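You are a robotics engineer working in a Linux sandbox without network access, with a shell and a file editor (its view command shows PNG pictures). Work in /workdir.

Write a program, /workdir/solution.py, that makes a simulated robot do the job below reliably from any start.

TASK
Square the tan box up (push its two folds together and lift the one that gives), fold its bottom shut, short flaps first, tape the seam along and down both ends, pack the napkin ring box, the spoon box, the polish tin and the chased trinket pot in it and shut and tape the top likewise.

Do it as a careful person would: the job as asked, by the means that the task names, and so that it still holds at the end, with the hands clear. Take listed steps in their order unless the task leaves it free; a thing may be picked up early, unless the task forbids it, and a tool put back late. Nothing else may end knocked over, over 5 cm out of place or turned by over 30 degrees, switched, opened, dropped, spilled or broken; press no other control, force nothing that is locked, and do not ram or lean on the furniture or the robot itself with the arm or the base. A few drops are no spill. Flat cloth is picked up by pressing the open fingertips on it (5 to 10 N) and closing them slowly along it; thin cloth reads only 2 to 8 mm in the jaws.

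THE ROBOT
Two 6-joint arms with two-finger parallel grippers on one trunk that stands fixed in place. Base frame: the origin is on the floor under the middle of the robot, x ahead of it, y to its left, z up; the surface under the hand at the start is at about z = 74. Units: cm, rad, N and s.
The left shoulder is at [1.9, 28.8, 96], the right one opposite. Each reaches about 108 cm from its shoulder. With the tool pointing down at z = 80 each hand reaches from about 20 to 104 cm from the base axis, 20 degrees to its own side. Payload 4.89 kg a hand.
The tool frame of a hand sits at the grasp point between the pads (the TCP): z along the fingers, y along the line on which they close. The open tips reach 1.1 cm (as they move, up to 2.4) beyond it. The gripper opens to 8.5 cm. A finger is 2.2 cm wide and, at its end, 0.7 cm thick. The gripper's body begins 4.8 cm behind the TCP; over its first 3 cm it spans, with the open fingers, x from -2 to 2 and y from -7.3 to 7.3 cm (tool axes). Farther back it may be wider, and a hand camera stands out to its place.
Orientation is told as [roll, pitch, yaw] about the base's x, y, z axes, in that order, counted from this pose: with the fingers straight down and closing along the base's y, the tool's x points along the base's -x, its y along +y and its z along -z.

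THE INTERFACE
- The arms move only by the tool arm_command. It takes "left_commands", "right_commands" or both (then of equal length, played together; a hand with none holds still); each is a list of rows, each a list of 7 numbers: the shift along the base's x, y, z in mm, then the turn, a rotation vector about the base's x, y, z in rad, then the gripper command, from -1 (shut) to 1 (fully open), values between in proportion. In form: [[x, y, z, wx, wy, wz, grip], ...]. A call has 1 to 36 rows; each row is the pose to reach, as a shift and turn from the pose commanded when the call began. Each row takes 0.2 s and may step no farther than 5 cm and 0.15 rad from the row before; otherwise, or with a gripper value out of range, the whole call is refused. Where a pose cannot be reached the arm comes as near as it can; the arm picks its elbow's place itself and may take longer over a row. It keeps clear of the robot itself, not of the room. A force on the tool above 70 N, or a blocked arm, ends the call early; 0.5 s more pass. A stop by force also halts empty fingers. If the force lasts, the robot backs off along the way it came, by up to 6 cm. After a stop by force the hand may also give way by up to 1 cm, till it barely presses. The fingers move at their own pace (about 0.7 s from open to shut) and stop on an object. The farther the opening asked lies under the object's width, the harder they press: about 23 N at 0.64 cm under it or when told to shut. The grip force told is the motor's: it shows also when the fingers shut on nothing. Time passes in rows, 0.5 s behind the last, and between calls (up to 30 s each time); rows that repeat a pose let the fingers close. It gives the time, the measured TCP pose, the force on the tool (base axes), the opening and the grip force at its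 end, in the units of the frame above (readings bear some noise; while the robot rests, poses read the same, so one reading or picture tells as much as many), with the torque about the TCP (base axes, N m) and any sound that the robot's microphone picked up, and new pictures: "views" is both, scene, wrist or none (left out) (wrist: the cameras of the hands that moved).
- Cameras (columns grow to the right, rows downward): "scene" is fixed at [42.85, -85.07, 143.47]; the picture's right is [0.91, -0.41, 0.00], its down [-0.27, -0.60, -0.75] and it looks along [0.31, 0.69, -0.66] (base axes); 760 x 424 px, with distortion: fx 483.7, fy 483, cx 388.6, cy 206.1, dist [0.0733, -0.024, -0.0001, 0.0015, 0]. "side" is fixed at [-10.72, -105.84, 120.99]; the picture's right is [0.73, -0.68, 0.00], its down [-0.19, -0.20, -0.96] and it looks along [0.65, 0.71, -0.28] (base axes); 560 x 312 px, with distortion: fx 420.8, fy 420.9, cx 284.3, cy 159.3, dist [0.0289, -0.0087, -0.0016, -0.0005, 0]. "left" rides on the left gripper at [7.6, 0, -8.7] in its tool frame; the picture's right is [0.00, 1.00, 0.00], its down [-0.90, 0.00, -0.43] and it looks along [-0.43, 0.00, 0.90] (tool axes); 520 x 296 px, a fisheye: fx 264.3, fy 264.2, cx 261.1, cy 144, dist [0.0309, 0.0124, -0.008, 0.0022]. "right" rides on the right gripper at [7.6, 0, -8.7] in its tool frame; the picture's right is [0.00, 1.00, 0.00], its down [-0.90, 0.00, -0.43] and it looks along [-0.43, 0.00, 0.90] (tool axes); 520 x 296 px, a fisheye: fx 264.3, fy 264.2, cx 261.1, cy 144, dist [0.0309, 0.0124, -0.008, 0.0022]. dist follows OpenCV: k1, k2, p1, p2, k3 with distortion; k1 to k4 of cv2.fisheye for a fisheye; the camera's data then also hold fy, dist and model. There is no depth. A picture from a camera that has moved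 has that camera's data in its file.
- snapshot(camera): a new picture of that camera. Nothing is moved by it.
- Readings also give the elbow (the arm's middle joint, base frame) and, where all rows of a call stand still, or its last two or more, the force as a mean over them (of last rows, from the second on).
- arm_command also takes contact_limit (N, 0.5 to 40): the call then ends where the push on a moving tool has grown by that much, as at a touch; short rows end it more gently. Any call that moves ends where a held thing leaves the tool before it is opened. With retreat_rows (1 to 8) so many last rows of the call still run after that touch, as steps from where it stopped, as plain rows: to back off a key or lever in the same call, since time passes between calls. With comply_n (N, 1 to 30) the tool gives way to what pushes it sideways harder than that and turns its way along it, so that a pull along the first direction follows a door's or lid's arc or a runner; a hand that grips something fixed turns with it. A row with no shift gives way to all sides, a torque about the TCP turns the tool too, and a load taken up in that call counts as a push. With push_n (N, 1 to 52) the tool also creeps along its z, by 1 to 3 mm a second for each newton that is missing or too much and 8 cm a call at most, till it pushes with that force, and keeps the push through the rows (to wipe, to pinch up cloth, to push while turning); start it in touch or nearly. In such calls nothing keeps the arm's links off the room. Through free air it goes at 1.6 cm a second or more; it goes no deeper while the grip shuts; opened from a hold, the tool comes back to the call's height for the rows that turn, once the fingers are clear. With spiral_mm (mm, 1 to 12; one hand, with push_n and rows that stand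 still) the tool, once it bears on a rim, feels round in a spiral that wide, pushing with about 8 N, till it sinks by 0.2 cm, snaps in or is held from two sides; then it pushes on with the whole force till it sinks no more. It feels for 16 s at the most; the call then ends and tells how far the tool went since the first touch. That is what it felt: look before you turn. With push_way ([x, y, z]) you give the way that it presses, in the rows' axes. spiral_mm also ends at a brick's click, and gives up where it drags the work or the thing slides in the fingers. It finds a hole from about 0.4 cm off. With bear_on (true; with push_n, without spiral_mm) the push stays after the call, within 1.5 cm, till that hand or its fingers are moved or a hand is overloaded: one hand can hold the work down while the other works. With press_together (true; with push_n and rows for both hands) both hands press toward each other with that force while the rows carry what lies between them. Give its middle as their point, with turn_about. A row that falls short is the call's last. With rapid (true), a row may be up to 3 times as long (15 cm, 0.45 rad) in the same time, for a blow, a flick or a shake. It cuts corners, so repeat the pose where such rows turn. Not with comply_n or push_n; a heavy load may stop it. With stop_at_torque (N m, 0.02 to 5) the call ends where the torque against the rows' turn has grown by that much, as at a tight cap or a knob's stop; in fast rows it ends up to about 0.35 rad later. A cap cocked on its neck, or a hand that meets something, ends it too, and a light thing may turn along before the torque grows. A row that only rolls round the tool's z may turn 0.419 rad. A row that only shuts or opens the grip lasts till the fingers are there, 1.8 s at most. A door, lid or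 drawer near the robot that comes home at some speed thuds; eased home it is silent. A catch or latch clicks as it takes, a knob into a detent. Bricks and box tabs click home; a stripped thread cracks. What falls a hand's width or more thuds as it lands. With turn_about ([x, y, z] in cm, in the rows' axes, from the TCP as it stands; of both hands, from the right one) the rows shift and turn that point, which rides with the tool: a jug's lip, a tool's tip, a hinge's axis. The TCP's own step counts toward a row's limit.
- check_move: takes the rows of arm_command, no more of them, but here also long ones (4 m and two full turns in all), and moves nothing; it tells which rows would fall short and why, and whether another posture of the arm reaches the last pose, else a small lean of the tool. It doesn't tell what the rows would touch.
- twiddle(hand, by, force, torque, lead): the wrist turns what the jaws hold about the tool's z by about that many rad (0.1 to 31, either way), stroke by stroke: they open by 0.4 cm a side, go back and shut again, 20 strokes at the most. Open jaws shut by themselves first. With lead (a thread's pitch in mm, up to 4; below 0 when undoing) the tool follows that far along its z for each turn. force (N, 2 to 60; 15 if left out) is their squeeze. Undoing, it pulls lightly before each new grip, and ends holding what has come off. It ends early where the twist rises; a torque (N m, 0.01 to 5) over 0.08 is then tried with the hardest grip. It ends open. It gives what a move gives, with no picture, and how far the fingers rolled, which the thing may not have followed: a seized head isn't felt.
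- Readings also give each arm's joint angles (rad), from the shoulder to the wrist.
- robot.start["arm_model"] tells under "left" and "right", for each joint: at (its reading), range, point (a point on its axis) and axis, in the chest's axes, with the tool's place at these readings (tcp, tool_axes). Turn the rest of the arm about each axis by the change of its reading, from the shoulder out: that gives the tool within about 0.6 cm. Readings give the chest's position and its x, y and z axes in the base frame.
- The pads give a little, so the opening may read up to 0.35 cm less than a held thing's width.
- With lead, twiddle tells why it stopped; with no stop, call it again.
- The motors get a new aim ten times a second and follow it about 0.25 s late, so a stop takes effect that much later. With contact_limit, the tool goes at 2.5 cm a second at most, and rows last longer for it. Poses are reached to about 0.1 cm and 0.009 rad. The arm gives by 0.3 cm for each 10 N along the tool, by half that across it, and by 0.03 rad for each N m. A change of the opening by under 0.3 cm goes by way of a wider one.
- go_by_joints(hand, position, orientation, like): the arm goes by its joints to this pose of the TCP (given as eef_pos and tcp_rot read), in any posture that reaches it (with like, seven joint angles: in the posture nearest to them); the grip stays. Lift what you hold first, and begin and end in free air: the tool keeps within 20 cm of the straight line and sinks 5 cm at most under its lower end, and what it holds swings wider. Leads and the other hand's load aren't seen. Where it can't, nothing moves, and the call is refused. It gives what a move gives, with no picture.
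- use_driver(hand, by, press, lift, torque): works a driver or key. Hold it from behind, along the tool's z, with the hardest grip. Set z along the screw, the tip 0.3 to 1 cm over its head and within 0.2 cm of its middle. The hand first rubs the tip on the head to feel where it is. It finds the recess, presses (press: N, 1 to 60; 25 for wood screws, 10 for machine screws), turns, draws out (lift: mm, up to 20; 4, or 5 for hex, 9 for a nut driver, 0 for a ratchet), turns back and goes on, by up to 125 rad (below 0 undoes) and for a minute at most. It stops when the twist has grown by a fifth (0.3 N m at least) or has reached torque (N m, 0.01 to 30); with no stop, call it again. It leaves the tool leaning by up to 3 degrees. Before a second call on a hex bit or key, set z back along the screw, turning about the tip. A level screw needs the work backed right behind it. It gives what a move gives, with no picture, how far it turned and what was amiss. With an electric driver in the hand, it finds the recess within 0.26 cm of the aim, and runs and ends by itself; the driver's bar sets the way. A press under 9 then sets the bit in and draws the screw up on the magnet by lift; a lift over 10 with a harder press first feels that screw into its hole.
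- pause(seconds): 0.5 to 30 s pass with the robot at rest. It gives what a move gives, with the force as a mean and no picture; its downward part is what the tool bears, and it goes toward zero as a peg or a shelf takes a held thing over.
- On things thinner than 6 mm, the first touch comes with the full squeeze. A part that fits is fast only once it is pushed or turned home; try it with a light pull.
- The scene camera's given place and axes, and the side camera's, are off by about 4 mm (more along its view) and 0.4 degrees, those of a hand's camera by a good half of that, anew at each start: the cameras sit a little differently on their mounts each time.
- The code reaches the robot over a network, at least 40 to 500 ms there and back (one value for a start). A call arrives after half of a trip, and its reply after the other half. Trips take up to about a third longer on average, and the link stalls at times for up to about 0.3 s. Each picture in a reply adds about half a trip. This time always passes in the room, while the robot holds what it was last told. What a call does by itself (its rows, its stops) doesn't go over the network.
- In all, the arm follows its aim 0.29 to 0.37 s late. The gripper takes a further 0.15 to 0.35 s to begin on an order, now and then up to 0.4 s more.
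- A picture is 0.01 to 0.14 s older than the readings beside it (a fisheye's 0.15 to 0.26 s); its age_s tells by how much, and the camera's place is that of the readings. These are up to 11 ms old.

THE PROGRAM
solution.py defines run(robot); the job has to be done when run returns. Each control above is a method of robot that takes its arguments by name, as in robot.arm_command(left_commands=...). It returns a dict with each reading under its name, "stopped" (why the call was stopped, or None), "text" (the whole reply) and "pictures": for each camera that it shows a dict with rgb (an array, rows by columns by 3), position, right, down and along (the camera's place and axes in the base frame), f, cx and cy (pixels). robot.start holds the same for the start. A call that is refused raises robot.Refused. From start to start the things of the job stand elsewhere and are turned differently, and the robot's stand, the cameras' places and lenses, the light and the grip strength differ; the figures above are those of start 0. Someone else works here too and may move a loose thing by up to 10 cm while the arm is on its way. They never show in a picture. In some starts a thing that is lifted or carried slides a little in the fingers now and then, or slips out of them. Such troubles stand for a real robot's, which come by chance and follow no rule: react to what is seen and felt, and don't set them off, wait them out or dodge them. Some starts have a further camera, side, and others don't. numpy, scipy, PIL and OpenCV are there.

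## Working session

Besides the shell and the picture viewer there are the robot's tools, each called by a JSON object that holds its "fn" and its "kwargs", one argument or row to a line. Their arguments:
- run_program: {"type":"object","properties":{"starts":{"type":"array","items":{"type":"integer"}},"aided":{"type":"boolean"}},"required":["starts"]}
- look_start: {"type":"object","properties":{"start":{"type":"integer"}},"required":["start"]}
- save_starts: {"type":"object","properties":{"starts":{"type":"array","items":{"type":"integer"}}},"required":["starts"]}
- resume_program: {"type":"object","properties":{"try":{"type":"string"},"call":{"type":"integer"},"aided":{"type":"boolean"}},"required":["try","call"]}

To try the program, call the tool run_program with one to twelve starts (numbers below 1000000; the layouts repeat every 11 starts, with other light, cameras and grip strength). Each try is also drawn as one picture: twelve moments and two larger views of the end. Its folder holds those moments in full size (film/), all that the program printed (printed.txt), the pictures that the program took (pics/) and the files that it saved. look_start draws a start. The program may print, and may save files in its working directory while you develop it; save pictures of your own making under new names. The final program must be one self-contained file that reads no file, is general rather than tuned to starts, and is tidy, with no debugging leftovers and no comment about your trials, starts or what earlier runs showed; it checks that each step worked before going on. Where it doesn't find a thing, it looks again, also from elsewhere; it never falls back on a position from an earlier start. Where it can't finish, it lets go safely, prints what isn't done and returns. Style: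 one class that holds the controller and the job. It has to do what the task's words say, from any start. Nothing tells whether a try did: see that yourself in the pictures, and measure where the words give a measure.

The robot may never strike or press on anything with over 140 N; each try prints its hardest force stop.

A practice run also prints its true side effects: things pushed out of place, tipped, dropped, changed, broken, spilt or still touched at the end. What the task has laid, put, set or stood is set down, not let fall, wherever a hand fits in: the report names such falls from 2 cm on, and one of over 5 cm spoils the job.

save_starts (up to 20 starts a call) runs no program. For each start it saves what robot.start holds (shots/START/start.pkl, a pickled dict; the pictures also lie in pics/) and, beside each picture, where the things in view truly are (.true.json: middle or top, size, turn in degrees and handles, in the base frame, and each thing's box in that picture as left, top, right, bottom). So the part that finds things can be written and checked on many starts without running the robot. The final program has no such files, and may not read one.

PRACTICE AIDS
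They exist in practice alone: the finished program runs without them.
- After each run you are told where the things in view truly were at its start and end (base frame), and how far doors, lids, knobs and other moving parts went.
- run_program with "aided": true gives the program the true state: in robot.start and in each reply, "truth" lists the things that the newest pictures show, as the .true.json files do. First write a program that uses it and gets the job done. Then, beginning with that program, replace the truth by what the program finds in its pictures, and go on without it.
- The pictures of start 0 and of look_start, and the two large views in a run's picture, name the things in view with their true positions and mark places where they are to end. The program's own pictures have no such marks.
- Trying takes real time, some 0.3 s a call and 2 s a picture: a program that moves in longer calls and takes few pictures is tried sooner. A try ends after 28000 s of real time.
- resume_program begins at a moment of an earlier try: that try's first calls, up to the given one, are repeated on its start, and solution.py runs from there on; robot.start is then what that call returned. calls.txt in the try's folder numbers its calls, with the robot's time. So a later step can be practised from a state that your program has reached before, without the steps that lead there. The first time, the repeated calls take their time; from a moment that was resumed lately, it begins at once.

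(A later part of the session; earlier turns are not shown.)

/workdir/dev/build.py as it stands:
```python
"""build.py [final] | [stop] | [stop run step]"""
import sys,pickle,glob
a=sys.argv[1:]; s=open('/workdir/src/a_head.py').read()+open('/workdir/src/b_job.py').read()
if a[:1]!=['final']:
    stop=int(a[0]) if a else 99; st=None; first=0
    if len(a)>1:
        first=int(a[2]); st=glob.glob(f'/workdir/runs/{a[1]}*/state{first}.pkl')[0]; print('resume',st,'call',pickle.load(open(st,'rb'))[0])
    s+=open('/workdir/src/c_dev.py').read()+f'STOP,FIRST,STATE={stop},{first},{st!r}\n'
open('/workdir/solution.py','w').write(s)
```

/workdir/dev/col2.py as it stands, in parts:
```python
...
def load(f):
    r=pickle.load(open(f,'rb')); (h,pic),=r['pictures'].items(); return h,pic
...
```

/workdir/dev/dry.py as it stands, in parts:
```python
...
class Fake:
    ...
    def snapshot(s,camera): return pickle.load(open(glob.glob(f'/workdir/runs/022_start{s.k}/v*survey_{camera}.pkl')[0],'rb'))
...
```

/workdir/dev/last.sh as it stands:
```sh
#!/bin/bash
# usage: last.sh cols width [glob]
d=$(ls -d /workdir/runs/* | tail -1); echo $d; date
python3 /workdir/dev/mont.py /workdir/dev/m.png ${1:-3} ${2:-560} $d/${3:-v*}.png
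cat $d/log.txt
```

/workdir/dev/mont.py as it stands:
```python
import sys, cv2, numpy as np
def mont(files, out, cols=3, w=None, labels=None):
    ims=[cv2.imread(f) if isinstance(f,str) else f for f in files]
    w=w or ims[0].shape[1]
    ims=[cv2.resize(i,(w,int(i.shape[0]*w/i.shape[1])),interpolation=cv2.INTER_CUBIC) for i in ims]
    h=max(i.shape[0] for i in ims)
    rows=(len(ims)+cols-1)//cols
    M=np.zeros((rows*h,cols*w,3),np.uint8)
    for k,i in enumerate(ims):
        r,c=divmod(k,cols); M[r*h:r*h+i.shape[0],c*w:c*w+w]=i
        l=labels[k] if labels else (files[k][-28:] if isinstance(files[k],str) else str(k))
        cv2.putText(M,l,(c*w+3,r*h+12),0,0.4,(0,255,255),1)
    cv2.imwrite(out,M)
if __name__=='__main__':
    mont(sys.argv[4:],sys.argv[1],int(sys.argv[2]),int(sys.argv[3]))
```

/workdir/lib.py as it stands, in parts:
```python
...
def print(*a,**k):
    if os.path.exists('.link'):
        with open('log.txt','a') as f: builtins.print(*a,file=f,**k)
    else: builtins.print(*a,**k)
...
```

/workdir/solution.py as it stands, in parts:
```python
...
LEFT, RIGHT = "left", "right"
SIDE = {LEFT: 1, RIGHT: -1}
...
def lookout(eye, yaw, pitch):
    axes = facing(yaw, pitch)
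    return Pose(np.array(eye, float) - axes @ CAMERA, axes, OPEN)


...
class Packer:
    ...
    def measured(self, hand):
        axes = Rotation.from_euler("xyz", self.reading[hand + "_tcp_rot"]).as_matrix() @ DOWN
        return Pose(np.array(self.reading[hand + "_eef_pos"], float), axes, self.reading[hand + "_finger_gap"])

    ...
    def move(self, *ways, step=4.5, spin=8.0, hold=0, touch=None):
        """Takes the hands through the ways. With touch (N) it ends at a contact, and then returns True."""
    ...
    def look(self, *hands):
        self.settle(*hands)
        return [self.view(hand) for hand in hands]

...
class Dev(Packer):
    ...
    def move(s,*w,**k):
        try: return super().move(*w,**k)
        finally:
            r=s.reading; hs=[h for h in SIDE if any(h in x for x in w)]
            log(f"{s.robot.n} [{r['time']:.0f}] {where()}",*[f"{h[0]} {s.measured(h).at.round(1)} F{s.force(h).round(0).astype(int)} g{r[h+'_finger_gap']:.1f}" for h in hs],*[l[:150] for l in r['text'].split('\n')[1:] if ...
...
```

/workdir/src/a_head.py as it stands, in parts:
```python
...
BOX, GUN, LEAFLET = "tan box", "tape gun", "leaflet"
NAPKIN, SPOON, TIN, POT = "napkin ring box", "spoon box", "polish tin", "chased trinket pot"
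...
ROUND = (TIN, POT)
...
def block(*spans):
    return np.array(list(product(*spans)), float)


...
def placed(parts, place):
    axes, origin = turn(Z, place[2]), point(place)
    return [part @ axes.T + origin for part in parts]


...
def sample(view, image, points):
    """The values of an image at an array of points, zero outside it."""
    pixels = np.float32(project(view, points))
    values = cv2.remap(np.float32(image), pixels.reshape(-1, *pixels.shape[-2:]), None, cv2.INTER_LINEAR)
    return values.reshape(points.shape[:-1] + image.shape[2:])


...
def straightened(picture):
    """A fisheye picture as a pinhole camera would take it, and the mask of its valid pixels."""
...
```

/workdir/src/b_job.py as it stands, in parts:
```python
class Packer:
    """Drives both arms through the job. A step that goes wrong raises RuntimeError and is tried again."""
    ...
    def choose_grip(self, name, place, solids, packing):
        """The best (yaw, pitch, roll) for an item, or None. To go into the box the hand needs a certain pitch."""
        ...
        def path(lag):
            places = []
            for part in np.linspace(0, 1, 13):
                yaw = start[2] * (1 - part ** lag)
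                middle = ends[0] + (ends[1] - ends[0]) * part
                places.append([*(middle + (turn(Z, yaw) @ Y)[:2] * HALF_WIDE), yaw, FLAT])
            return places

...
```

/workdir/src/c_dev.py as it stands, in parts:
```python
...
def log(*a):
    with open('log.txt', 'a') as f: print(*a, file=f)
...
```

```bash
cd /workdir && dev/last.sh 4 480 'v*right' | cut -c1-200 | tail -80; grep -h -B3 -A6 "thud" runs/029_start7/log.txt | cut -c1-200
```

```text
/workdir/runs/037_start7
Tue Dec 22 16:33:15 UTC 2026
=== step 15 pack the spoon box (call 221) 16:27:10
222 [572] pack/pick/travel l [66.2 29.8 85.6] F[ 1  0 -1] g6.5
   SEE spoon box [ 65.49  31.16 129.79] c=0.91 TRUE [65.6, 31.2, 75.3] 130.0 0
224 [574] pack/pick l [66.  30.6 81.5] F[0 0 0] g6.5
225 [576] pack/pick l [65.6 31.  77. ] F[1 0 0] g6.5
226 [579] pack/pick l [65.6 31.  77. ] F[0 0 0] g4.4
227 [580] pack/pick l [65.7 31.1 79.2] F[ 0  0 -1] g4.4
228 [585] pack/travel l [72.3 -8.  98.4] F[ 0 -1 -1] g4.4
230 [595] pack l [74.7 -7.8 82.3] F[1 0 0] g4.4
231 [597] pack/set_down l [74.8 -7.9 79.7] F[-1  0 -1] g4.4
232 [600] pack/set_down l [75.2 -8.1 78.6] F[ 0  1 -2] g4.4 the left forearm leant on something, up to 61 N hardest press of base, trunk or arm so far: 43 N
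233 [602] pack/set_down l [75.2 -8.  78.7] F[0 0 0] g5.4 the left forearm leant on something, up to 61 N hardest press of base, trunk or arm so far: 44 N
234 [606] pack l [72.4 -7.8 83.7] F[0 0 0] g5.4 the left forearm leant on something, up to 61 N hardest press of base, trunk or arm so far: 44 N
235 [609] pack l [72.5 -7.9 98.3] F[0 0 0] g0.0 hardest press of base, trunk or arm so far: 44 N
236 [615] pack/look_into_box/travel l [ 59.7  13.  117.4] F[0 0 0] g8.5 r [ 72.5  -9.8 105.4] F[0 0 0] g8.5 hardest press of base, trunk or arm so far: 44 N
   SEE spoon box [ 76.63  -7.71 -89.44] c=0.88 TRUE [76.2, -7.9, 76.0] 90.0 0
239 [621] pack/find_box/travel l [ 59.7  13.2 117.6] F[ 0  0 -1] g8.5 r [ 59.2 -23.5 117.4] F[0 0 0] g8.5 hardest press of base, trunk or arm so far: 44 N
   SEE tan box [72.36 -5.09 -0.68  0.    2.32  1.25  2.03 -1.35] c=0.96 TRUE [72.6 -5.3 79.7] -1.0 backT=-1 leftW=89.8 rightW=89.8
=== step 16 pack the napkin ring box (call 241) 16:28:22
242 [626] pack/pick/travel l [79.6 31.1 87.4] F[ 0  0 -1] g6.8 hardest press of base, trunk or arm so far: 44 N
   SEE napkin ring box [ 78.94  32.44 132.79] c=0.85 TRUE [79.1, 32.4, 76.2] 133.0 0
244 [628] pack/pick l [79.5 31.8 82.6] F[0 0 0] g6.8 hardest press of base, trunk or arm so far: 44 N
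245 [631] pack/pick l [78.8 32.2 78.1] F[ 0 -1  0] g6.8 hardest press of base, trunk or arm so far: 44 N
246 [634] pack/pick l [78.9 32.2 78.2] F[0 0 1] g4.7 hardest press of base, trunk or arm so far: 44 N
247 [635] pack/pick l [78.6 32.1 80. ] F[ 0  1 -1] g4.7 hardest press of base, trunk or arm so far: 44 N
248 [640] pack/travel l [72.1 -4.3 99.4] F[ 0  0 -1] g4.7 hardest press of base, trunk or arm so far: 44 N
250 [650] pack l [70.1 -4.5 83.5] F[ 0  1 -1] g4.7 hardest press of base, trunk or arm so far: 44 N
251 [651] pack/set_down l [70.2 -4.4 80.9] F[ 0 -1  0] g4.7 hardest press of base, trunk or arm so far: 44 N
252 [654] pack/set_down l [70.2 -4.5 79.5] F[-1  0  0] g4.7 hardest press of base, trunk or arm so far: 44 N stopped in row 10 (left hand): the force on the tool changed by as much as was asked; the c
253 [656] pack/set_down l [70.2 -4.5 79.5] F[0 0 0] g5.8 hardest press of base, trunk or arm so far: 44 N
254 [660] pack l [72.3 -4.3 85.1] F[-1  0  0] g5.7 hardest press of base, trunk or arm so far: 44 N
255 [663] pack l [72.2 -4.3 99.5] F[0 0 0] g0.0 hardest press of base, trunk or arm so far: 44 N
256 [668] pack/look_into_box/travel l [ 59.6  13.2 117.4] F[0 0 0] g8.5 r [ 72.2  -9.6 105.4] F[0 0 0] g8.5 hardest press of base, trunk or arm so far: 44 N
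   SEE napkin ring box [ 68.49  -4.29 -90.53] c=0.90 TRUE [68.6, -4.4, 76.9] 89.0 0
259 [675] pack/find_box/travel l [ 59.6  13.2 117.6] F[0 0 0] g8.5 r [ 59.7 -23.6 117.6] F[0 0 0] g8.5 hardest press of base, trunk or arm so far: 44 N
   SEE tan box [72.35 -5.12 -0.65  0.    1.61  1.41  1.71 -0.25] c=0.95 TRUE [72.6 -5.3 79.7] -1.0 backT=-0.9 leftW=89.8 rightW=89.8
=== step 17 fold the short flaps of the top (call 261) 16:29:31
262 [679] fold_short_flaps/fold_flaps/travel l [72.3 12.9 96.6] F[0 0 0] g0.0 r [ 72.  -22.7  96.6] F[0 0 0] g0.0 hardest press of base, trunk or arm so far: 44 N
263 [680] fold_short_flaps/fold_flaps l [72.4 11.6 91.7] F[0 1 1] g0.0 r [ 72.1 -21.7  91.6] F[-1 -1  0] g0.0 hardest press of base, trunk or arm so far: 44 N
264 [686] fold_short_flaps/fold_flaps l [72.3  2.6 90.1] F[1 3 4] g0.0 r [ 72.3 -12.9  90.2] F[-1 -2  2] g0.0 hardest press of base, trunk or arm so far: 44 N
266 [698] fold_short_flaps/fold_flaps l [72.3  2.6 84.5] F[ 0 -2  3] g0.0 r [ 72.3 -12.8  84.4] F[-1  2  3] g0.0 hardest press of base, trunk or arm so far: 44 N
267 [701] fold_short_flaps/fold_flaps l [72.4  4.  97.8] F[ 0  0 -2] g0.0 r [ 72.1 -14.1  97.7] F[0 0 0] g0.0 hardest press of base, trunk or arm so far: 44 N
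268 [704] fold_short_flaps/find_box/travel l [ 59.6  13.5 117.6] F[0 0 0] g8.5 r [ 59.2 -23.4 117.2] F[-1  0  0] g8.5 hardest press of base, trunk or arm so far: 44 N
   SEE tan box [72.4  -5.03 -0.98  0.   88.   88.    1.77 -1.85] c=0.94 TRUE [72.65 -5.1  79.7 ] -1.0 backT=-0.9 leftT=84 leftW=89.8 rightT=84.4 rightW=89.8
=== step 18 turn the box for taping the top (call 270) 16:30:13
271 [708] swivel_box/carry_box/travel l [72.4 14.3 89.6] F[1 0 0] g6.0 r [ 72.  -25.1  89.8] F[ 0 -1  0] g6.0 hardest press of base, trunk or arm so far: 44 N
272 [710] swivel_box/carry_box l [72.3  9.4 82.4] F[1 0 0] g6.0 r [ 71.9 -19.8  82.7] F[0 0 0] g6.0 hardest press of base, trunk or arm so far: 44 N
273 [712] swivel_box/carry_box l [72.5  7.9 82.5] F[ 0 16 -1] g6.0 r [ 71.9 -18.4  82.7] F[  1 -16  -2] g6.0 hardest press of base, trunk or arm so far: 44 N
274 [716] swivel_box/carry_box l [62.4 -1.6 83.1] F[-6  5 -2] g6.0 r [ 83.3 -17.8  83.4] F[ 5 -5 -3] g6.1 hardest press of base, trunk or arm so far: 44 N
275 [717] swivel_box/carry_box l [62.5 -1.5 82.5] F[-4  4 -1] g6.0 r [ 83.3 -17.8  82.7] F[ 3 -4 -1] g6.1 hardest press of base, trunk or arm so far: 44 N
276 [719] swivel_box/carry_box l [61.4 -0.7 82.5] F[ 0  1 -1] g6.0 r [ 84.4 -18.5  82.6] F[0 0 0] g6.0 hardest press of base, trunk or arm so far: 44 N
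277 [720] swivel_box/carry_box l [58.   2.1 87.5] F[0 1 0] g6.0 r [ 87.9 -21.2  87.6] F[-1  0  0] g6.0 hardest press of base, trunk or arm so far: 44 N
278 [725] swivel_box/find_box/travel l [ 60.    8.8 117.2] F[0 0 0] g8.5 r [ 60.5 -27.4 118.1] F[-1  0  0] g8.6 hardest press of base, trunk or arm so far: 44 N
   SEE tan box [72.88 -9.18 51.95  0.   88.   88.    0.15 -0.02] c=0.90 TRUE [73.2 -9.3 79.7] 52.0 backT=-0.9 leftT=83.9 leftW=89.8 rightT=84.4
=== step 19 fold the long flaps of the top (call 280) 16:30:44
281 [729] fold_long_flaps/fold_flaps/travel l [81.3  2.7 96.9] F[0 0 0] g0.0 r [ 64.5 -21.1  96.4] F[0 0 1] g0.0 hardest press of base, trunk or arm so far: 44 N
282 [731] fold_long_flaps/fold_flaps l [80.6  2.  92.2] F[0 0 1] g0.0 r [ 65.1 -20.4  91.6] F[-1  0  0] g0.0 hardest press of base, trunk or arm so far: 44 N
283 [737] fold_long_flaps/fold_flaps l [75.1 -5.1 90.8] F[4 3 4] g0.0 r [ 70.6 -13.4  90.2] F[-2 -6  5] g0.0 hardest press of base, trunk or arm so far: 44 N
285 [748] fold_long_flaps/fold_flaps l [74.6 -5.9 88.6] F[ 1 -1  5] g0.0 r [ 71.2 -12.6  88. ] F[-2 -1  7] g0.0 hardest press of base, trunk or arm so far: 44 N
286 [751] fold_long_flaps/fold_flaps l [75.8 -4.1 98.3] F[ 0 -1  0] g0.0 r [ 69.8 -14.4  97.9] F[0 0 0] g0.0 hardest press of base, trunk or arm so far: 44 N
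287 [754] fold_long_flaps/find_box/travel l [ 60.    8.9 117.5] F[0 0 0] g8.5 r [ 60.1 -27.7 117. ] F[ 0 -1  0] g8.5 hardest press of base, trunk or arm so far: 44 N
   SEE tan box [73.09 -9.1  51.92  0.   88.   88.   52.14 54.58] c=0.94 TRUE [73.35 -9.15 79.7 ] 53.0 backT=52.4 frontT=48.4 leftT=87.1 leftW=89.8 rightT=87.2 rightW=89.8
=== step 20 tape the top (call 289) 16:31:28
290 [758] tape/travel l [66.6 -3.9 94.6] F[-1  0  0] g6.5 hardest press of base, trunk or arm so far: 44 N
291 [761] tape l [66.7 -3.8 88.1] F[-2  1 10] g6.6 hardest press of base, trunk or arm so far: 44 N
292 [763] tape/press l [66.7 -3.8 87.5] F[ 0  0 10] g6.7 hardest press of base, trunk or arm so far: 44 N
293 [765] tape/press/bear l [66.7 -3.9 87.3] F[-1  0 17] g6.8 hardest press of base, trunk or arm so far: 44 N
294 [767] tape/press/bear l [66.7 -3.9 87.3] F[-1  0 21] g6.7 hardest press of base, trunk or arm so far: 44 N
295 [775] tape/take_gun/travel r [ 74.3 -45.6  87.3] F[0 0 0] g7.0 hardest press of base, trunk or arm so far: 44 N
   SEE tape gun [ 70.32 -46.51   9.13] c=0.97 TRUE [70.2, -46.3, 76.9] 9.0 0
297 [777] tape/take_gun r [ 74.6 -45.9  81.9] F[0 0 0] g4.5 hardest press of base, trunk or arm so far: 44 N
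298 [780] tape/take_gun r [ 74.8 -46.   77.5] F[1 0 0] g4.5 hardest press of base, trunk or arm so far: 44 N
299 [782] tape/take_gun r [ 74.8 -46.   77.5] F[-1  0  1] g2.2 hardest press of base, trunk or arm so far: 44 N
   GRIP [ 4.42  0.22  0.4  44.  ] [-0.   -0.03 -0.21] [ 9.29  1.7  -0.23] True
301 [787] tape/carry_gun r [ 75.1 -45.8  91. ] F[-1  0  0] g0.0 hardest press of base, trunk or arm so far: 44 N stopped in row 18 (right hand): the held thing left the tool; the commanded pose is now
!!! TROUBLE the tape gun is not in the fingers
100 [260] tape/swing_gun r [ 88.  -21.8 106. ] F[ 1  0 -4] g2.2
   GRIP [ 4.18  0.23  0.33 49.98] [-0.38  0.04 -0.06] [ 8.97  1.78 -0.12]
102 [264] tape/travel l [ 66.7  -3.3 101.6] F[0 1 0] g6.5
103 [266] tape l [66.7 -3.5 95.3] F[ 3 -1 10] g6.6 r [ 86.3 -20.1 106.8] F[ 1 -1 -2] g2.2 heard: thud
104 [268] tape/press l [66.8 -3.5 94.9] F[ 1 -2 11] g6.6
105 [270] tape/press l [66.8 -3.4 94.8] F[ 1 -2 15] g6.7
106 [271] tape/press l [66.8 -3.5 94.7] F[ 2 -3 21] g6.8
107 [274] tape/roll r [ 84.3 -18.5 107.2] F[ 2 -1  5] g2.2
108 [275] tape/roll r [ 84.1 -18.3 107.2] F[ 2 -1  5] g2.1
109 [277] tape/roll r [ 83.8 -18.2 107.2] F[ 2 -1  6] g2.1
```

View /workdir/dev/m.png

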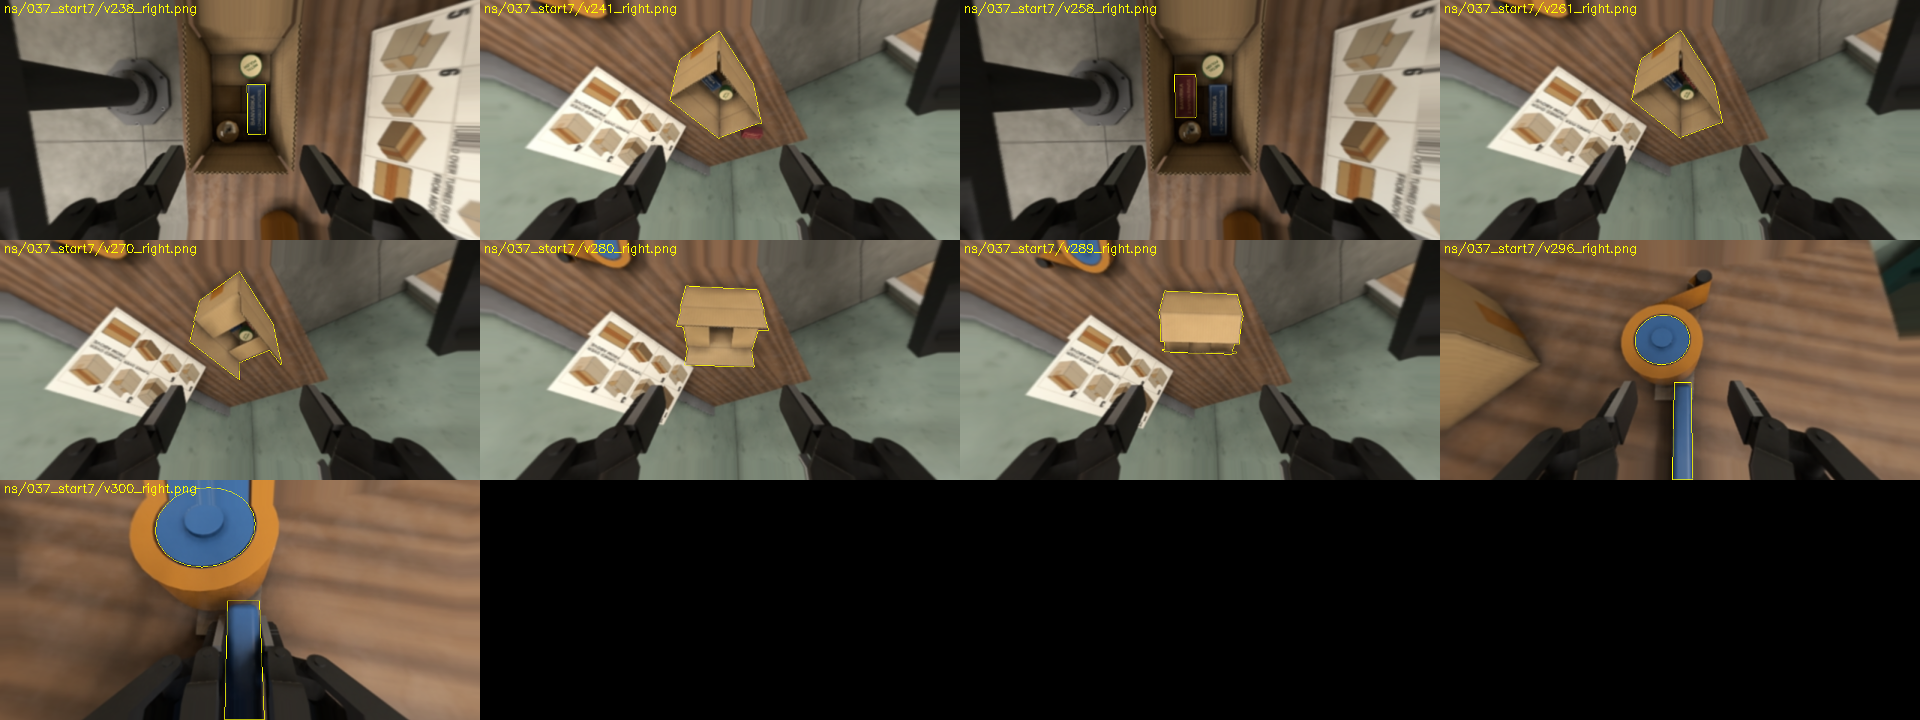

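```bash
cd /workdir && python3 dev/build.py 99 037 15 && cat >> solution.py <<'EOF'
def xp(s):
    s.aim={h:s.measured(h) for h in SIDE}
    r=s.robot.snapshot(camera='scene'); cv2.imwrite('v000_scene.png',cv2.resize(r['pictures']['scene']['rgb'][...,::-1],(800,446)))
    for eye,yaw,pitch in(((64,-42,97),90,58),((55,-36,104),65,45)):
        s.move({RIGHT:lookout(eye,yaw,pitch)},hold=3); s.look(RIGHT)
Dev.run=xp
EOF
```

```text
resume /workdir/runs/037_start7/state15.pkl call 221
```

{"fn": "resume_program", "kwargs": {
  "try": "037_start7",
  "call": 232,
  "aided": true
}}

```text
start 7: the program ran to its end; ended at 608 s after 5 calls; force stops 0; side effects: order carton left top is still touched; order carton back top is still touched; order spoons is still touched; picture: runs/038_start7/film.png
truly, at the start (base frame, cm): tan box middle [76.5, -2.5, 74.2], turned -90.0 degrees; napkin ring box middle [79.1, 32.4, 76.2], turned 133.0 degrees; tan box inside top [71.5, -2.5, 81.8], turned -90.0 degrees; spoon box middle [65.6, 31.2, 75.3], turned 130.0 degrees; polish tin middle [75.6, 16.8, 75.5], turned 123.0 degrees; chased trinket pot middle [95.1, 10.9, 75.9], turned -151.0 degrees; tan box right bottom flap middle [67.5, -21.0, 74.4], turned to -0.0 degrees (shut 90.0, open 0.0); tan box back bottom flap middle [67.1, -17.5, 75.1], turned to 0.0 degrees (shut 90.0, open 0.0); tan box right wall middle [76.5, -21.0, 74.4], turned to 2.0 degrees (shut 90.0, open 0.0); tan box back wall middle [76.5, -17.5, 75.1], turned to 178.0 degrees (shut 90.0, open 0.0); tan box right top flap middle [85.5, -21.0, 74.4], turned to -0.0 degrees (shut 90.0, open 0.0); blue tape gun middle [78.9, -43.6, 76.9], turned 10.0 degrees; tan box back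 top flap middle [85.9, -17.5, 75.1], turned to 0.0 degrees (shut 90.0, open 0.0); tan box front bottom flap middle [67.1, -2.5, 74.2], turned to 0.0 degrees (shut 90.0, open 0.0); tan box left bottom flap middle [67.5, 1.0, 74.8], turned to 0.0 degrees (shut 90.0, open 0.0); tan box left wall middle [76.5, 1.0, 74.8], turned to 2.0 degrees (shut 90.0, open 0.0)
truly, at the end (base frame, cm): tan box middle [80.3, -5.4, 79.8], turned -91.0 degrees; napkin ring box middle [79.1, 32.4, 76.2], turned 133.0 degrees; tan box inside top [72.6, -5.3, 74.8], turned -91.0 degrees; spoon box middle [75.8, -7.9, 77.0], turned 90.0 degrees; chased trinket pot middle [69.3, -13.0, 76.6], turned -158.0 degrees; tan box front bottom flap middle [76.5, -5.3, 74.2], turned to 90.1 degrees (shut 90.0, open 0.0); tan box right bottom flap middle [72.5, -12.7, 74.6], turned to 89.8 degrees (shut 90.0, open 0.0); tan box back bottom flap middle [68.8, -5.3, 74.2], turned to 90.1 degrees (shut 90.0, open 0.0); tan box right wall middle [72.5, -16.5, 79.8], turned to 89.8 degrees (shut 90.0, open 0.0); tan box back wall middle [64.9, -5.2, 79.7], turned to 90.2 degrees (shut 90.0, open 0.0); tan box front top flap middle [80.3, -5.4, 89.2], turned to -0.4 degrees (shut 90.0, open 0.0); tan box right top flap middle [72.4, -16.5, 88.8], turned to -0.0 degrees (shut 90.0, open 0.0); tan box left wall middle [72.8, 5.9, 79.7], turned to 89.8 degrees (shut 90.0, open 0.0); tan box back top flap middle [64.9, -5.2, 89.1], turned to -0.3 degrees (shut 90.0, open 0.0); tan box left top flap middle [72.7, 5.9, 88.7], turned to 0.4 degrees (shut 90.0, open 0.0); blue tape gun middle [79.2, -43.1, 76.9], turned 9.0 degrees
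truly, parts that move: tan box right bottom flap turns from 90 (shut) to 0 (open) degrees: -0 at the start, -0 to 89.8 on the way, 89.8 at the end; tan box back bottom flap turns from 90 (shut) to 0 (open) degrees: 0 at the start, 0 to 90.1 on the way, 90.1 at the end; tan box right wall turns from 90 (shut) to 0 (open) degrees: 2 at the start, 2 to 89.8 on the way, 89.8 at the end; tan box back wall turns from 90 (shut) to 0 (open) degrees: 178 at the start, 90.2 to 178 on the way, 90.2 at the end; tan box right top flap turns from 90 (shut) to 0 (open) degrees: -0 at the start, -0 to -0 on the way, -0 at the end; tan box back top flap turns from 90 (shut) to 0 (open) degrees: 0 at the start, -1.4 to 0 on the way, -0.3 at the end; tan box front bottom flap turns from 90 (shut) to 0 (open) degrees: 0 at the start, 0 to 90.1 on the way, 90.1 at the end; tan box left bottom flap turns from 90 (shut) to 0 (open) degrees: 0 at the start, 0 to 89.8 on the way, 89.8 at the end
```

```bash
cd /workdir && dev/last.sh 2 900 | cut -c1-200 | tail
```

```text
/workdir/runs/038_start7
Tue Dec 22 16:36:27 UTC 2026
223 [604] xp r [ 64.2 -30.5  98.5] F[0 0 0] g8.5 the left forearm leant on something, up to 63 N hardest press of base, trunk or arm so far: 44 N
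225 [607] xp r [ 60.  -25.5 103.4] F[0 0 0] g8.5 the left forearm leant on something, up to 63 N hardest press of base, trunk or arm so far: 44 N
```

View /workdir/dev/m.png

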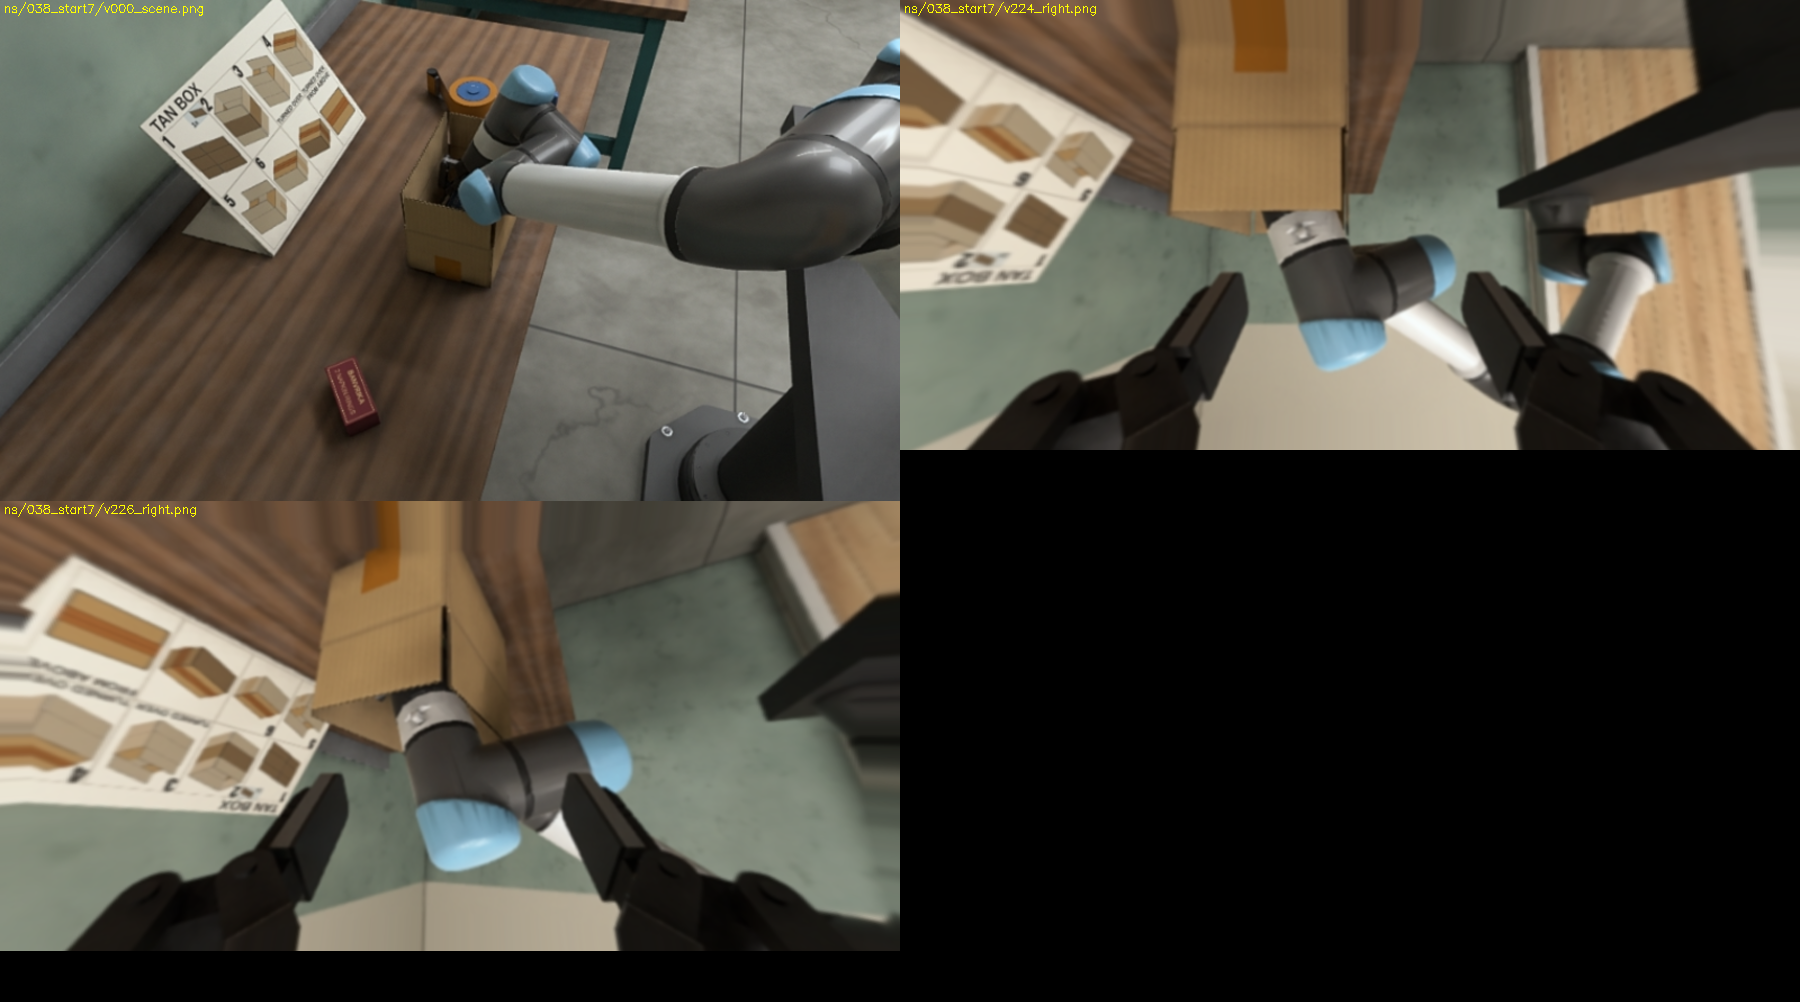

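```bash
cd /workdir && python3 dev/dry.py 0 1 2 3 4 5 8 9 10 2>&1 | grep -v "l~.* pack \["; python3 - <<'EOF'
import json,glob
for k in range(11):
    T={}
    for f in glob.glob(f'/workdir/shots/{k}/pics/*.true.json'):
        d=json.load(open(f)); d=d if isinstance(d,list) else d.get('things',d)
        for t in d: T[t['name']]=t
    print(k,[(n[:6],[round(x) for x in t['centre'][:2]],t['yaw']) for n,t in T.items() if 'tan box ' not in n])
EOF
```

```text
start 0
  park chased trinket pot [86. 14.  0.] -> [86. 18.  0.] (340, 0, 0) 0.4s
  park spoon box [86. -4. 63.] -> [82. 28. 33.] (0, 0, -8) 0.3s
  park napkin ring box [66. -5. 69.] -> [64. 20. 69.] (180, 0, 0) 0.3s
The box is packed, and taped at the bottom and the top.
  bench [73. -7.  0.] leaflet [115.81 -19.95  -0.63] time 847
start 1
  park napkin ring box [100.  14.  73.] -> [92. 26. 73.] (0, 0, -15) 0.2s
  park spoon box [88. 10. 90.] -> [80. 22. 90.] (180, 0, 0) 0.3s
  park polish tin [73. 10.  0.] -> [70. 32.  0.] (340, 0, 0) 0.3s
   WARN llim -0.02 pack [72. -6. 84.] [ 0.46  1.32  0.18  1.1   1.54 -1.14]
   WARN llim 0.03 pack/set_down [72. -6. 82.] [ 0.46  1.31  0.23  1.14  1.54 -1.14]
The box is packed, and taped at the bottom and the top.
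  bench [74. -7.  0.] leaflet [111.82 -16.31 -12.27] time 846
start 2
  park napkin ring box [ 97.  17. 166.] -> [ 92.  18. 136.] (180, 10, 0) 0.2s
  park chased trinket pot [65. 13.  0.] -> [64. 18.  0.] (340, 0, 0) 0.3s
  park spoon box [78. 10. 75.] -> [72. 28. 75.] (0, 0, 0) 0.3s
The box is packed, and taped at the bottom and the top.
  bench [73. -7.  0.] leaflet [107.93 -14.19   7.04] time 849
start 3
  park spoon box [ 92.  17. -82.] -> [ 92.  28. -82.] (0, 0, 0) 0.2s
  park polish tin [69. 10.  0.] -> [70. 30.  0.] (340, 0, 0) 0.3s
   WARN llim -0.02 pack [72. -6. 84.] [ 0.46  1.32  0.18  1.1   1.54 -1.14]
   WARN llim 0.03 pack/set_down [72. -6. 82.] [ 0.46  1.31  0.23  1.14  1.54 -1.14]
The box is packed, and taped at the bottom and the top.
  bench [74. -7.  0.] leaflet [118.85 -15.83   4.3 ] time 816
start 4
  park napkin ring box [ 78.  18. -90.] -> [ 80.  20. -90.] (0, 20, 0) 0.3s
  park polish tin [65.  3.  0.] -> [90. 16.  0.] (340, 0, 0) 0.3s
The box is packed, and taped at the bottom and the top.
  bench [73. -7.  0.] leaflet [111.55 -14.95   4.51] time 816
start 5
  park chased trinket pot [71. 13.  0.] -> [70. 18.  0.] (340, 0, 0) 0.4s
  park spoon box [79. 11. 90.] -> [80. 20. 90.] (180, 0, 0) 0.3s
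  park napkin ring box [ 94.   5. 107.] -> [ 92.  12. 107.] (180, 20, 0) 0.3s
  park polish tin [61. -2.  0.] -> [64. 26.  0.] (340, 0, 0) 0.3s
The box is packed, and taped at the bottom and the top.
  bench [73. -7.  0.] leaflet [115.24 -16.93   1.51] time 860
start 8
  park spoon box [ 89.   6. 161.] -> [ 88.  16. 161.] (180, 0, 0) 0.3s
  park polish tin [71.  4.  0.] -> [72. 18.  0.] (340, 0, 0) 0.4s
Stopped, because there is no way to take the napkin ring box. Not done: make room, draw the carton in, open the carton, square the carton up, stand it bottom up, fold the short flaps of the bottom, turn the box for taping the bottom, fold the long flaps of the bottom, tape the bottom, turn the box back, lay the box on its side, stand it top up, pack the polish tin, pack the chased trinket pot, pack the spoon box, pack the napkin ring box, fold the short flaps of the top, turn the box for taping the top, fold the long flaps of the top, tape the top.
  bench [74. -7.  0.] leaflet [108.05 -34.6   -0.05] time 44
start 9
  park napkin ring box [93.  5. 70.] -> [92. 18. 40.] (0, 0, -8) 0.4s
  park chased trinket pot [72.  2.  0.] -> [68. 18.  0.] (280, 0, 0) 0.4s
   WARN llim -0.02 pack [72. -6. 84.] [ 0.46  1.32  0.18  1.1   1.54 -1.14]
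   WARN llim 0.03 pack/set_down [72. -6. 82.] [ 0.46  1.31  0.23  1.14  1.54 -1.14]
The box is packed, and taped at the bottom and the top.
  bench [74. -7.  0.] leaflet [119.02 -20.52  -1.84] time 817
start 10
  park spoon box [ 79.  12. 178.] -> [ 74.  16. 178.] (180, 0, 0) 0.2s
   WARN llim -0.02 pack [72. -6. 84.] [ 0.46  1.32  0.18  1.1   1.54 -1.14]
   WARN llim 0.03 pack/set_down [72. -6. 82.] [ 0.46  1.31  0.23  1.14  1.54 -1.14]
The box is packed, and taped at the bottom and the top.
  bench [74. -7.  0.] leaflet [121.26 -16.9   -4.13] time 799
0 [('tan bo', [86, -28], -118.0), ('napkin', [66, -5], 68.0), ('spoon ', [86, -4], -119.0), ('polish', [73, 18], 70.0), ('chased', [86, 14], -24.0)]
1 [('tan bo', [84, -15], -118.0), ('napkin', [99, 15], -109.0), ('spoon ', [88, 10], 91.0), ('polish', [73, 10], -179.0), ('chased', [69, 23], -63.0)]
2 [('tan bo', [76, -16], -63.0), ('napkin', [97, 17], -14.0), ('spoon ', [78, 10], 76.0), ('polish', [80, 23], -150.0), ('chased', [65, 13], 100.0), ('blue t', [84, -48], 3.0)]
3 [('napkin', [81, 20], 54.0), ('spoon ', [92, 17], -88.0), ('polish', [69, 10], -118.0), ('chased', [68, 21], -155.0)]
4 [('tan bo', [83, -4], -107.0), ('napkin', [78, 18], -89.0), ('spoon ', [65, 17], 19.0), ('polish', [65, 4], -10.0), ('chased', [72, 31], 97.0)]
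5 [('tan bo', [74, -18], -36.0), ('napkin', [94, 5], 108.0), ('spoon ', [80, 11], -86.0), ('polish', [61, -2], 3.0), ('chased', [71, 13], 80.0), ('blue t', [86, -52], 19.0)]
6 [('tan bo', [79, -7], -78.0), ('napkin', [100, 14], 139.0), ('spoon ', [82, 13], -80.0), ('polish', [72, 17], 34.0), ('chased', [64, 26], 91.0), ('blue t', [82, -41], 17.0)]
7 [('tan bo', [76, -2], -90.0), ('napkin', [79, 32], 133.0), ('spoon ', [66, 31], 130.0), ('polish', [76, 17], 123.0), ('chased', [95, 11], -151.0), ('blue t', [79, -44], 10.0)]
8 [('tan bo', [76, -21], -94.0), ('napkin', [102, -3], -158.0), ('spoon ', [88, 7], 161.0), ('polish', [71, 5], -92.0), ('chased', [86, -4], 14.0)]
9 [('tan bo', [82, -12], -90.0), ('napkin', [93, 6], -109.0), ('spoon ', [74, 26], 142.0), ('polish', [85, 24], 87.0), ('chased', [72, 2], 171.0)]
10 [('tan bo', [79, -6], -75.0), ('napkin', [96, 36], 145.0), ('spoon ', [79, 12], 179.0), ('polish', [77, 41], -23.0), ('chased', [88, 21], 177.0), ('blue t', [82, -47], 25.0)]
```

```bash
cd /workdir && cat > /tmp/t.py <<'EOF'
import sys; sys.path[:0]=['/workdir/dev']
from off import *
j=Packer.__new__(Packer); j.place={}; j.shape={}
for name in (NAPKIN,SPOON,TIN):
  print(name)
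  for y in (-12,-3,10,25):
    row=[]
    for yaw in ([0] if name in ROUND else range(0,180,22)):
        best=0
        for x in range(118,84,-2):
            if j.choose_grip(name,np.array([x,y,yaw]),[],False): best=x; break
        row.append((best,j.choose_grip(name,np.array([best,y,yaw]),[],False)[1:]))
    print(y,*row)
EOF
python3 /tmp/t.py
```

```text
napkin ring box
-12 (98, (-45, 15)) (94, (40, -15)) (88, (10, -15)) (88, (-10, -15)) (92, (-50, -8)) (98, (-50, -15)) (100, (-50, -15)) (98, (40, -15)) (98, (-50, 8))
-3 (104, (-50, 15)) (100, (40, -15)) (94, (15, -15)) (92, (0, -15)) (96, (25, 15)) (102, (-50, -15)) (104, (-50, -15)) (104, (-50, -8)) (104, (-50, 15))
10 (108, (-45, 8)) (106, (40, -15)) (102, (30, -15)) (98, (0, -15)) (100, (20, 15)) (104, (-45, -8)) (108, (-45, -15)) (108, (-50, 0)) (108, (-45, 8))
25 (112, (-50, 15)) (110, (-45, 8)) (108, (40, -15)) (102, (0, -15)) (102, (0, 15)) (106, (-50, -8)) (110, (-50, -8)) (112, (-50, -8)) (112, (-50, -15))
spoon box
-12 (98, (-45, 15)) (94, (35, -15)) (88, (5, -15)) (88, (5, 15)) (92, (-50, -8)) (98, (-50, -15)) (100, (-50, -15)) (98, (40, -15)) (98, (-50, 8))
-3 (104, (-50, 15)) (100, (40, -15)) (94, (10, -15)) (92, (0, -15)) (96, (25, 15)) (102, (-50, -15)) (104, (-45, -15)) (104, (-50, -8)) (104, (-50, 15))
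10 (108, (-45, 8)) (106, (40, -15)) (102, (25, -15)) (98, (0, -15)) (100, (15, 15)) (104, (-45, -8)) (108, (-45, -15)) (108, (-50, 0)) (108, (-45, 8))
25 (112, (-50, 15)) (112, (-50, 15)) (108, (40, -15)) (102, (0, -15)) (102, (0, 15)) (106, (-50, -8)) (110, (-45, -8)) (112, (-50, -8)) (112, (-50, -15))
polish tin
-12 (98, (45, -8))
-3 (102, (45, 0))
10 (108, (45, -8))
25 (112, (45, -15))
```

```bash
cd /workdir && python3 dev/mont.py dev/m.png 2 800 runs/022_start8/v*survey_left.png runs/022_start8/v*survey_right.png; ls runs/022_start8
```

```text
calls.txt
film
film.png
pics
printed.txt
solution.py
v01_survey_left.pkl
v01_survey_left.png
v02_survey_right.pkl
v02_survey_right.png
v03_napkin.pkl
v03_napkin.png
v04_spoon.pkl
v04_spoon.png
v05_polish.pkl
v05_polish.png
v06_chased.pkl
v06_chased.png
```

View /workdir/dev/m.png

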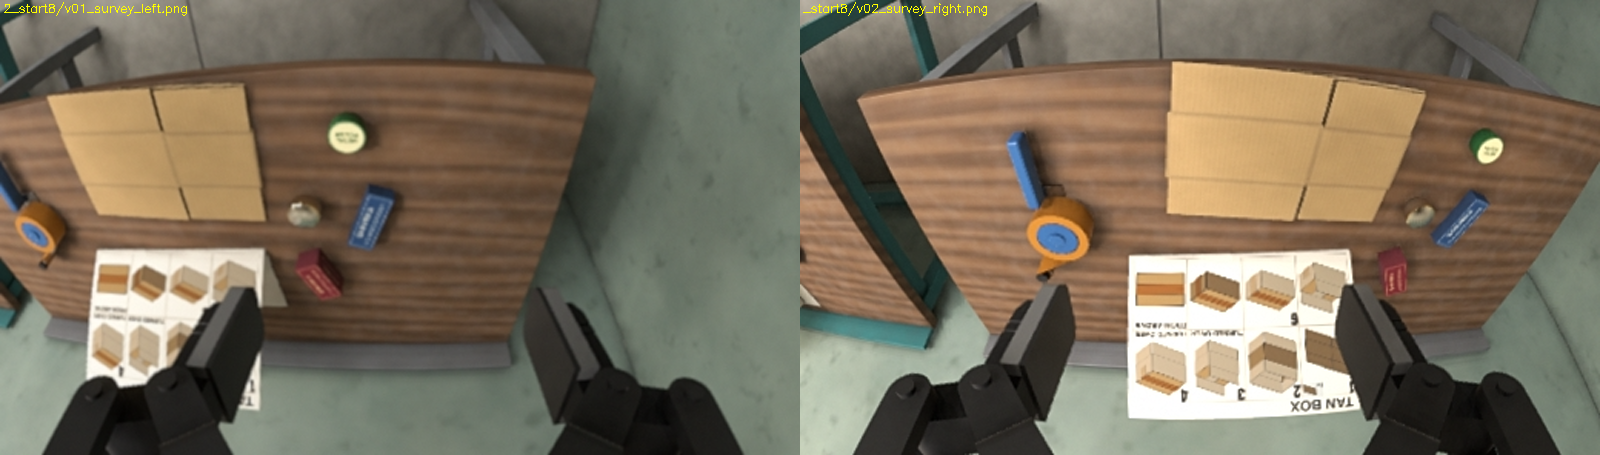

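```bash
cd /workdir && grep -n "SEE\|===" runs/033_start7/log.txt | cut -c1-140 | head -20; ls runs/033_start7/v*.pkl | tr '\n' ' '; cat > /tmp/t.py <<'EOF'
import sys; sys.path[:0]=['/workdir/dev']
from off import *
for f in sorted(glob.glob('runs/033_start7/v*.pkl')):
    d=pickle.load(open(f,'rb'))
    if 'tape/find_box' not in d['where']: continue
    j,V,I,T=load(f[5:-4]); v=V[0]
    rgb,valid=straightened(d['r']['pictures'][f[:-4].split('_')[-1]]); log=np.log(rgb+3)
    t=np.dstack([log[...,0]-log[...,1],log[...,2]-log[...,1],log.mean(2)])-d['wood']
    red,blue,light=np.moveaxis(t,-1,0); warm,cool=red+blue/2,blue-red/2
    xs=np.arange(-6,6.1,1)
    for nm,b in(('top',block(xs,(-10,0,10),(j.rim+.2,))),('far',block(xs,(11.35,),j.rim-np.array([1,3,5,7])))):
        P=placed([b],j.place[BOX])[0].reshape(len(xs),-1,3)
        print(f[-14:],nm); print(np.hstack([(sample(v,a,P).T*100).astype(int) for a in(red,blue)]))
EOF
python3 /tmp/t.py
```

```text
1:=== step 9 tape the bottom (call 91) 15:54:07
7:   SEE tape gun [ 70.04 -47.09   9.64] c=0.97 TRUE [70.0, -46.9, 76.9] 10.0 0
52:   SEE tan box [73.32 -8.69 51.25  0.   90.   90.   90.   90.  ] c=0.93 TRUE [73.5 -8.7 87.1] 52.0 backB=90.3 frontB=90.2 frontT=-0.7 lef
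53:=== step 10 turn the box back (call 145) 15:57:11
62:   SEE tan box [72.7  -5.14  0.89  0.   90.   90.   90.   90.  ] c=0.96 TRUE [73.1  -5.25 87.1 ] 1.0 backB=90.2 frontB=90.2 frontT=-0.6 l
63:=== step 11 lay the box on its side (call 155) 15:57:29
71:=== step 12 stand it top up (call 163) 15:57:48
80:   SEE tan box [72.76 -5.18  0.89  0.    2.05  2.18  1.59  1.36] c=0.96 TRUE [73.   -5.25 79.7 ] 0.0 backT=1.1 leftW=89.8 rightW=89.8
81:=== step 13 pack the spoon box (call 173) 15:58:11
83:   SEE spoon box [ 65.49  31.15 130.13] c=0.91 TRUE [65.6, 31.2, 75.3] 130.0 0
runs/033_start7/v097_right.pkl runs/033_start7/v101_right.pkl runs/033_start7/v105_right.pkl runs/033_start7/v144_left.pkl runs/033_start7/v145_right.pkl runs/033_start7/v154_left.pkl runs/033_start7/v155_right.pkl runs/033_start7/v172_left.pkl runs/033_start7/v173_right.pkl runs/033_start7/v175_left.pkl /v144_left.pkl top
[[ -6  -6  -6  -6   0  13  13  13  13   3  -2  -8 -17  -7  -7  -6  -6 -13 -44 -43 -43 -46 -20  -7   0  11]
 [ -6  -6  -6  -6   8  14  14  14  14  -4  -5  -5  -4 -10 -10 -10 -10 -37 -50 -49 -49 -54 -13 -12 -12 -12]
 [ -6  -6  -5  -5  14  14  15  15  11  -5  -6  -5  -5  -9 -10 -11 -11 -47 -46 -47 -46 -41 -11 -12 -12 -11]]
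/v144_left.pkl far
[[ -3  -1  -2  -1  20  20  21  20  12  -1  -1  -1  -1 -13 -14 -14 -16 -74 -66 -66 -66 -43 -18 -15 -16 -16]
 [ -2  -1  -2   0  21  21  20  22  13  -1   0  -1   0 -14 -14 -15 -18 -73 -63 -66 -69 -43 -18 -18 -17 -18]
 [ -2  -1  -1   0  21  22  23  22  14   0   0   0   0 -14 -16 -14 -17 -75 -73 -77 -77 -50 -18 -17 -16 -17]
 [ -2  -1  -1  -1  -1   0   0   0  -1  -1  -1   0  -1 -14 -14 -15 -16 -15 -16 -16 -16 -16 -16 -17 -16 -18]]
v145_right.pkl top
[[ -6  -6  -6  -6   3  18  17  16  16  -1  -6  -6  -6 -11 -11 -11 -11 -30 -67 -62 -61 -62 -19 -10 -10 -10]
 [ -6  -6  -6  -5  14  17  16  16  13  -4  -6  -6  -6 -10 -10 -10 -11 -59 -67 -66 -66 -53 -13 -12 -12 -12]
 [ -6  -6  -6   0  18  18  18  17   3  -6  -6  -5  -5 -10 -11 -11 -22 -68 -63 -61 -63 -28 -12 -12 -12 -11]]
v145_right.pkl far
[[ -5  -5  -5  -5   0  16  17  17  17  12  -4  -6  -6  -6  -6  -7  -8 -16 -62 -61 -60 -63 -46 -10 -10  -9]
 [ -7  -7  -6  -6  -6  -6  -3  16  18  17  17  17   0  -8  -9  -9 -10 -11 -11 -14 -64 -66 -61 -61 -62 -22]
 [ -6  -6  -7  -6  -6  -6  -6  -6  -5  14  18  17  17 -10  -9  -9 -10 -11 -10 -11 -10 -13 -59 -67 -62 -62]
 [ -6  -6  -6  -6  -6  -7  -6  -6  -6  -6  -4  13  18  -9 -10 -11 -10  -8 -10 -11 -11 -11 -11 -13 -53 -68]]
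```

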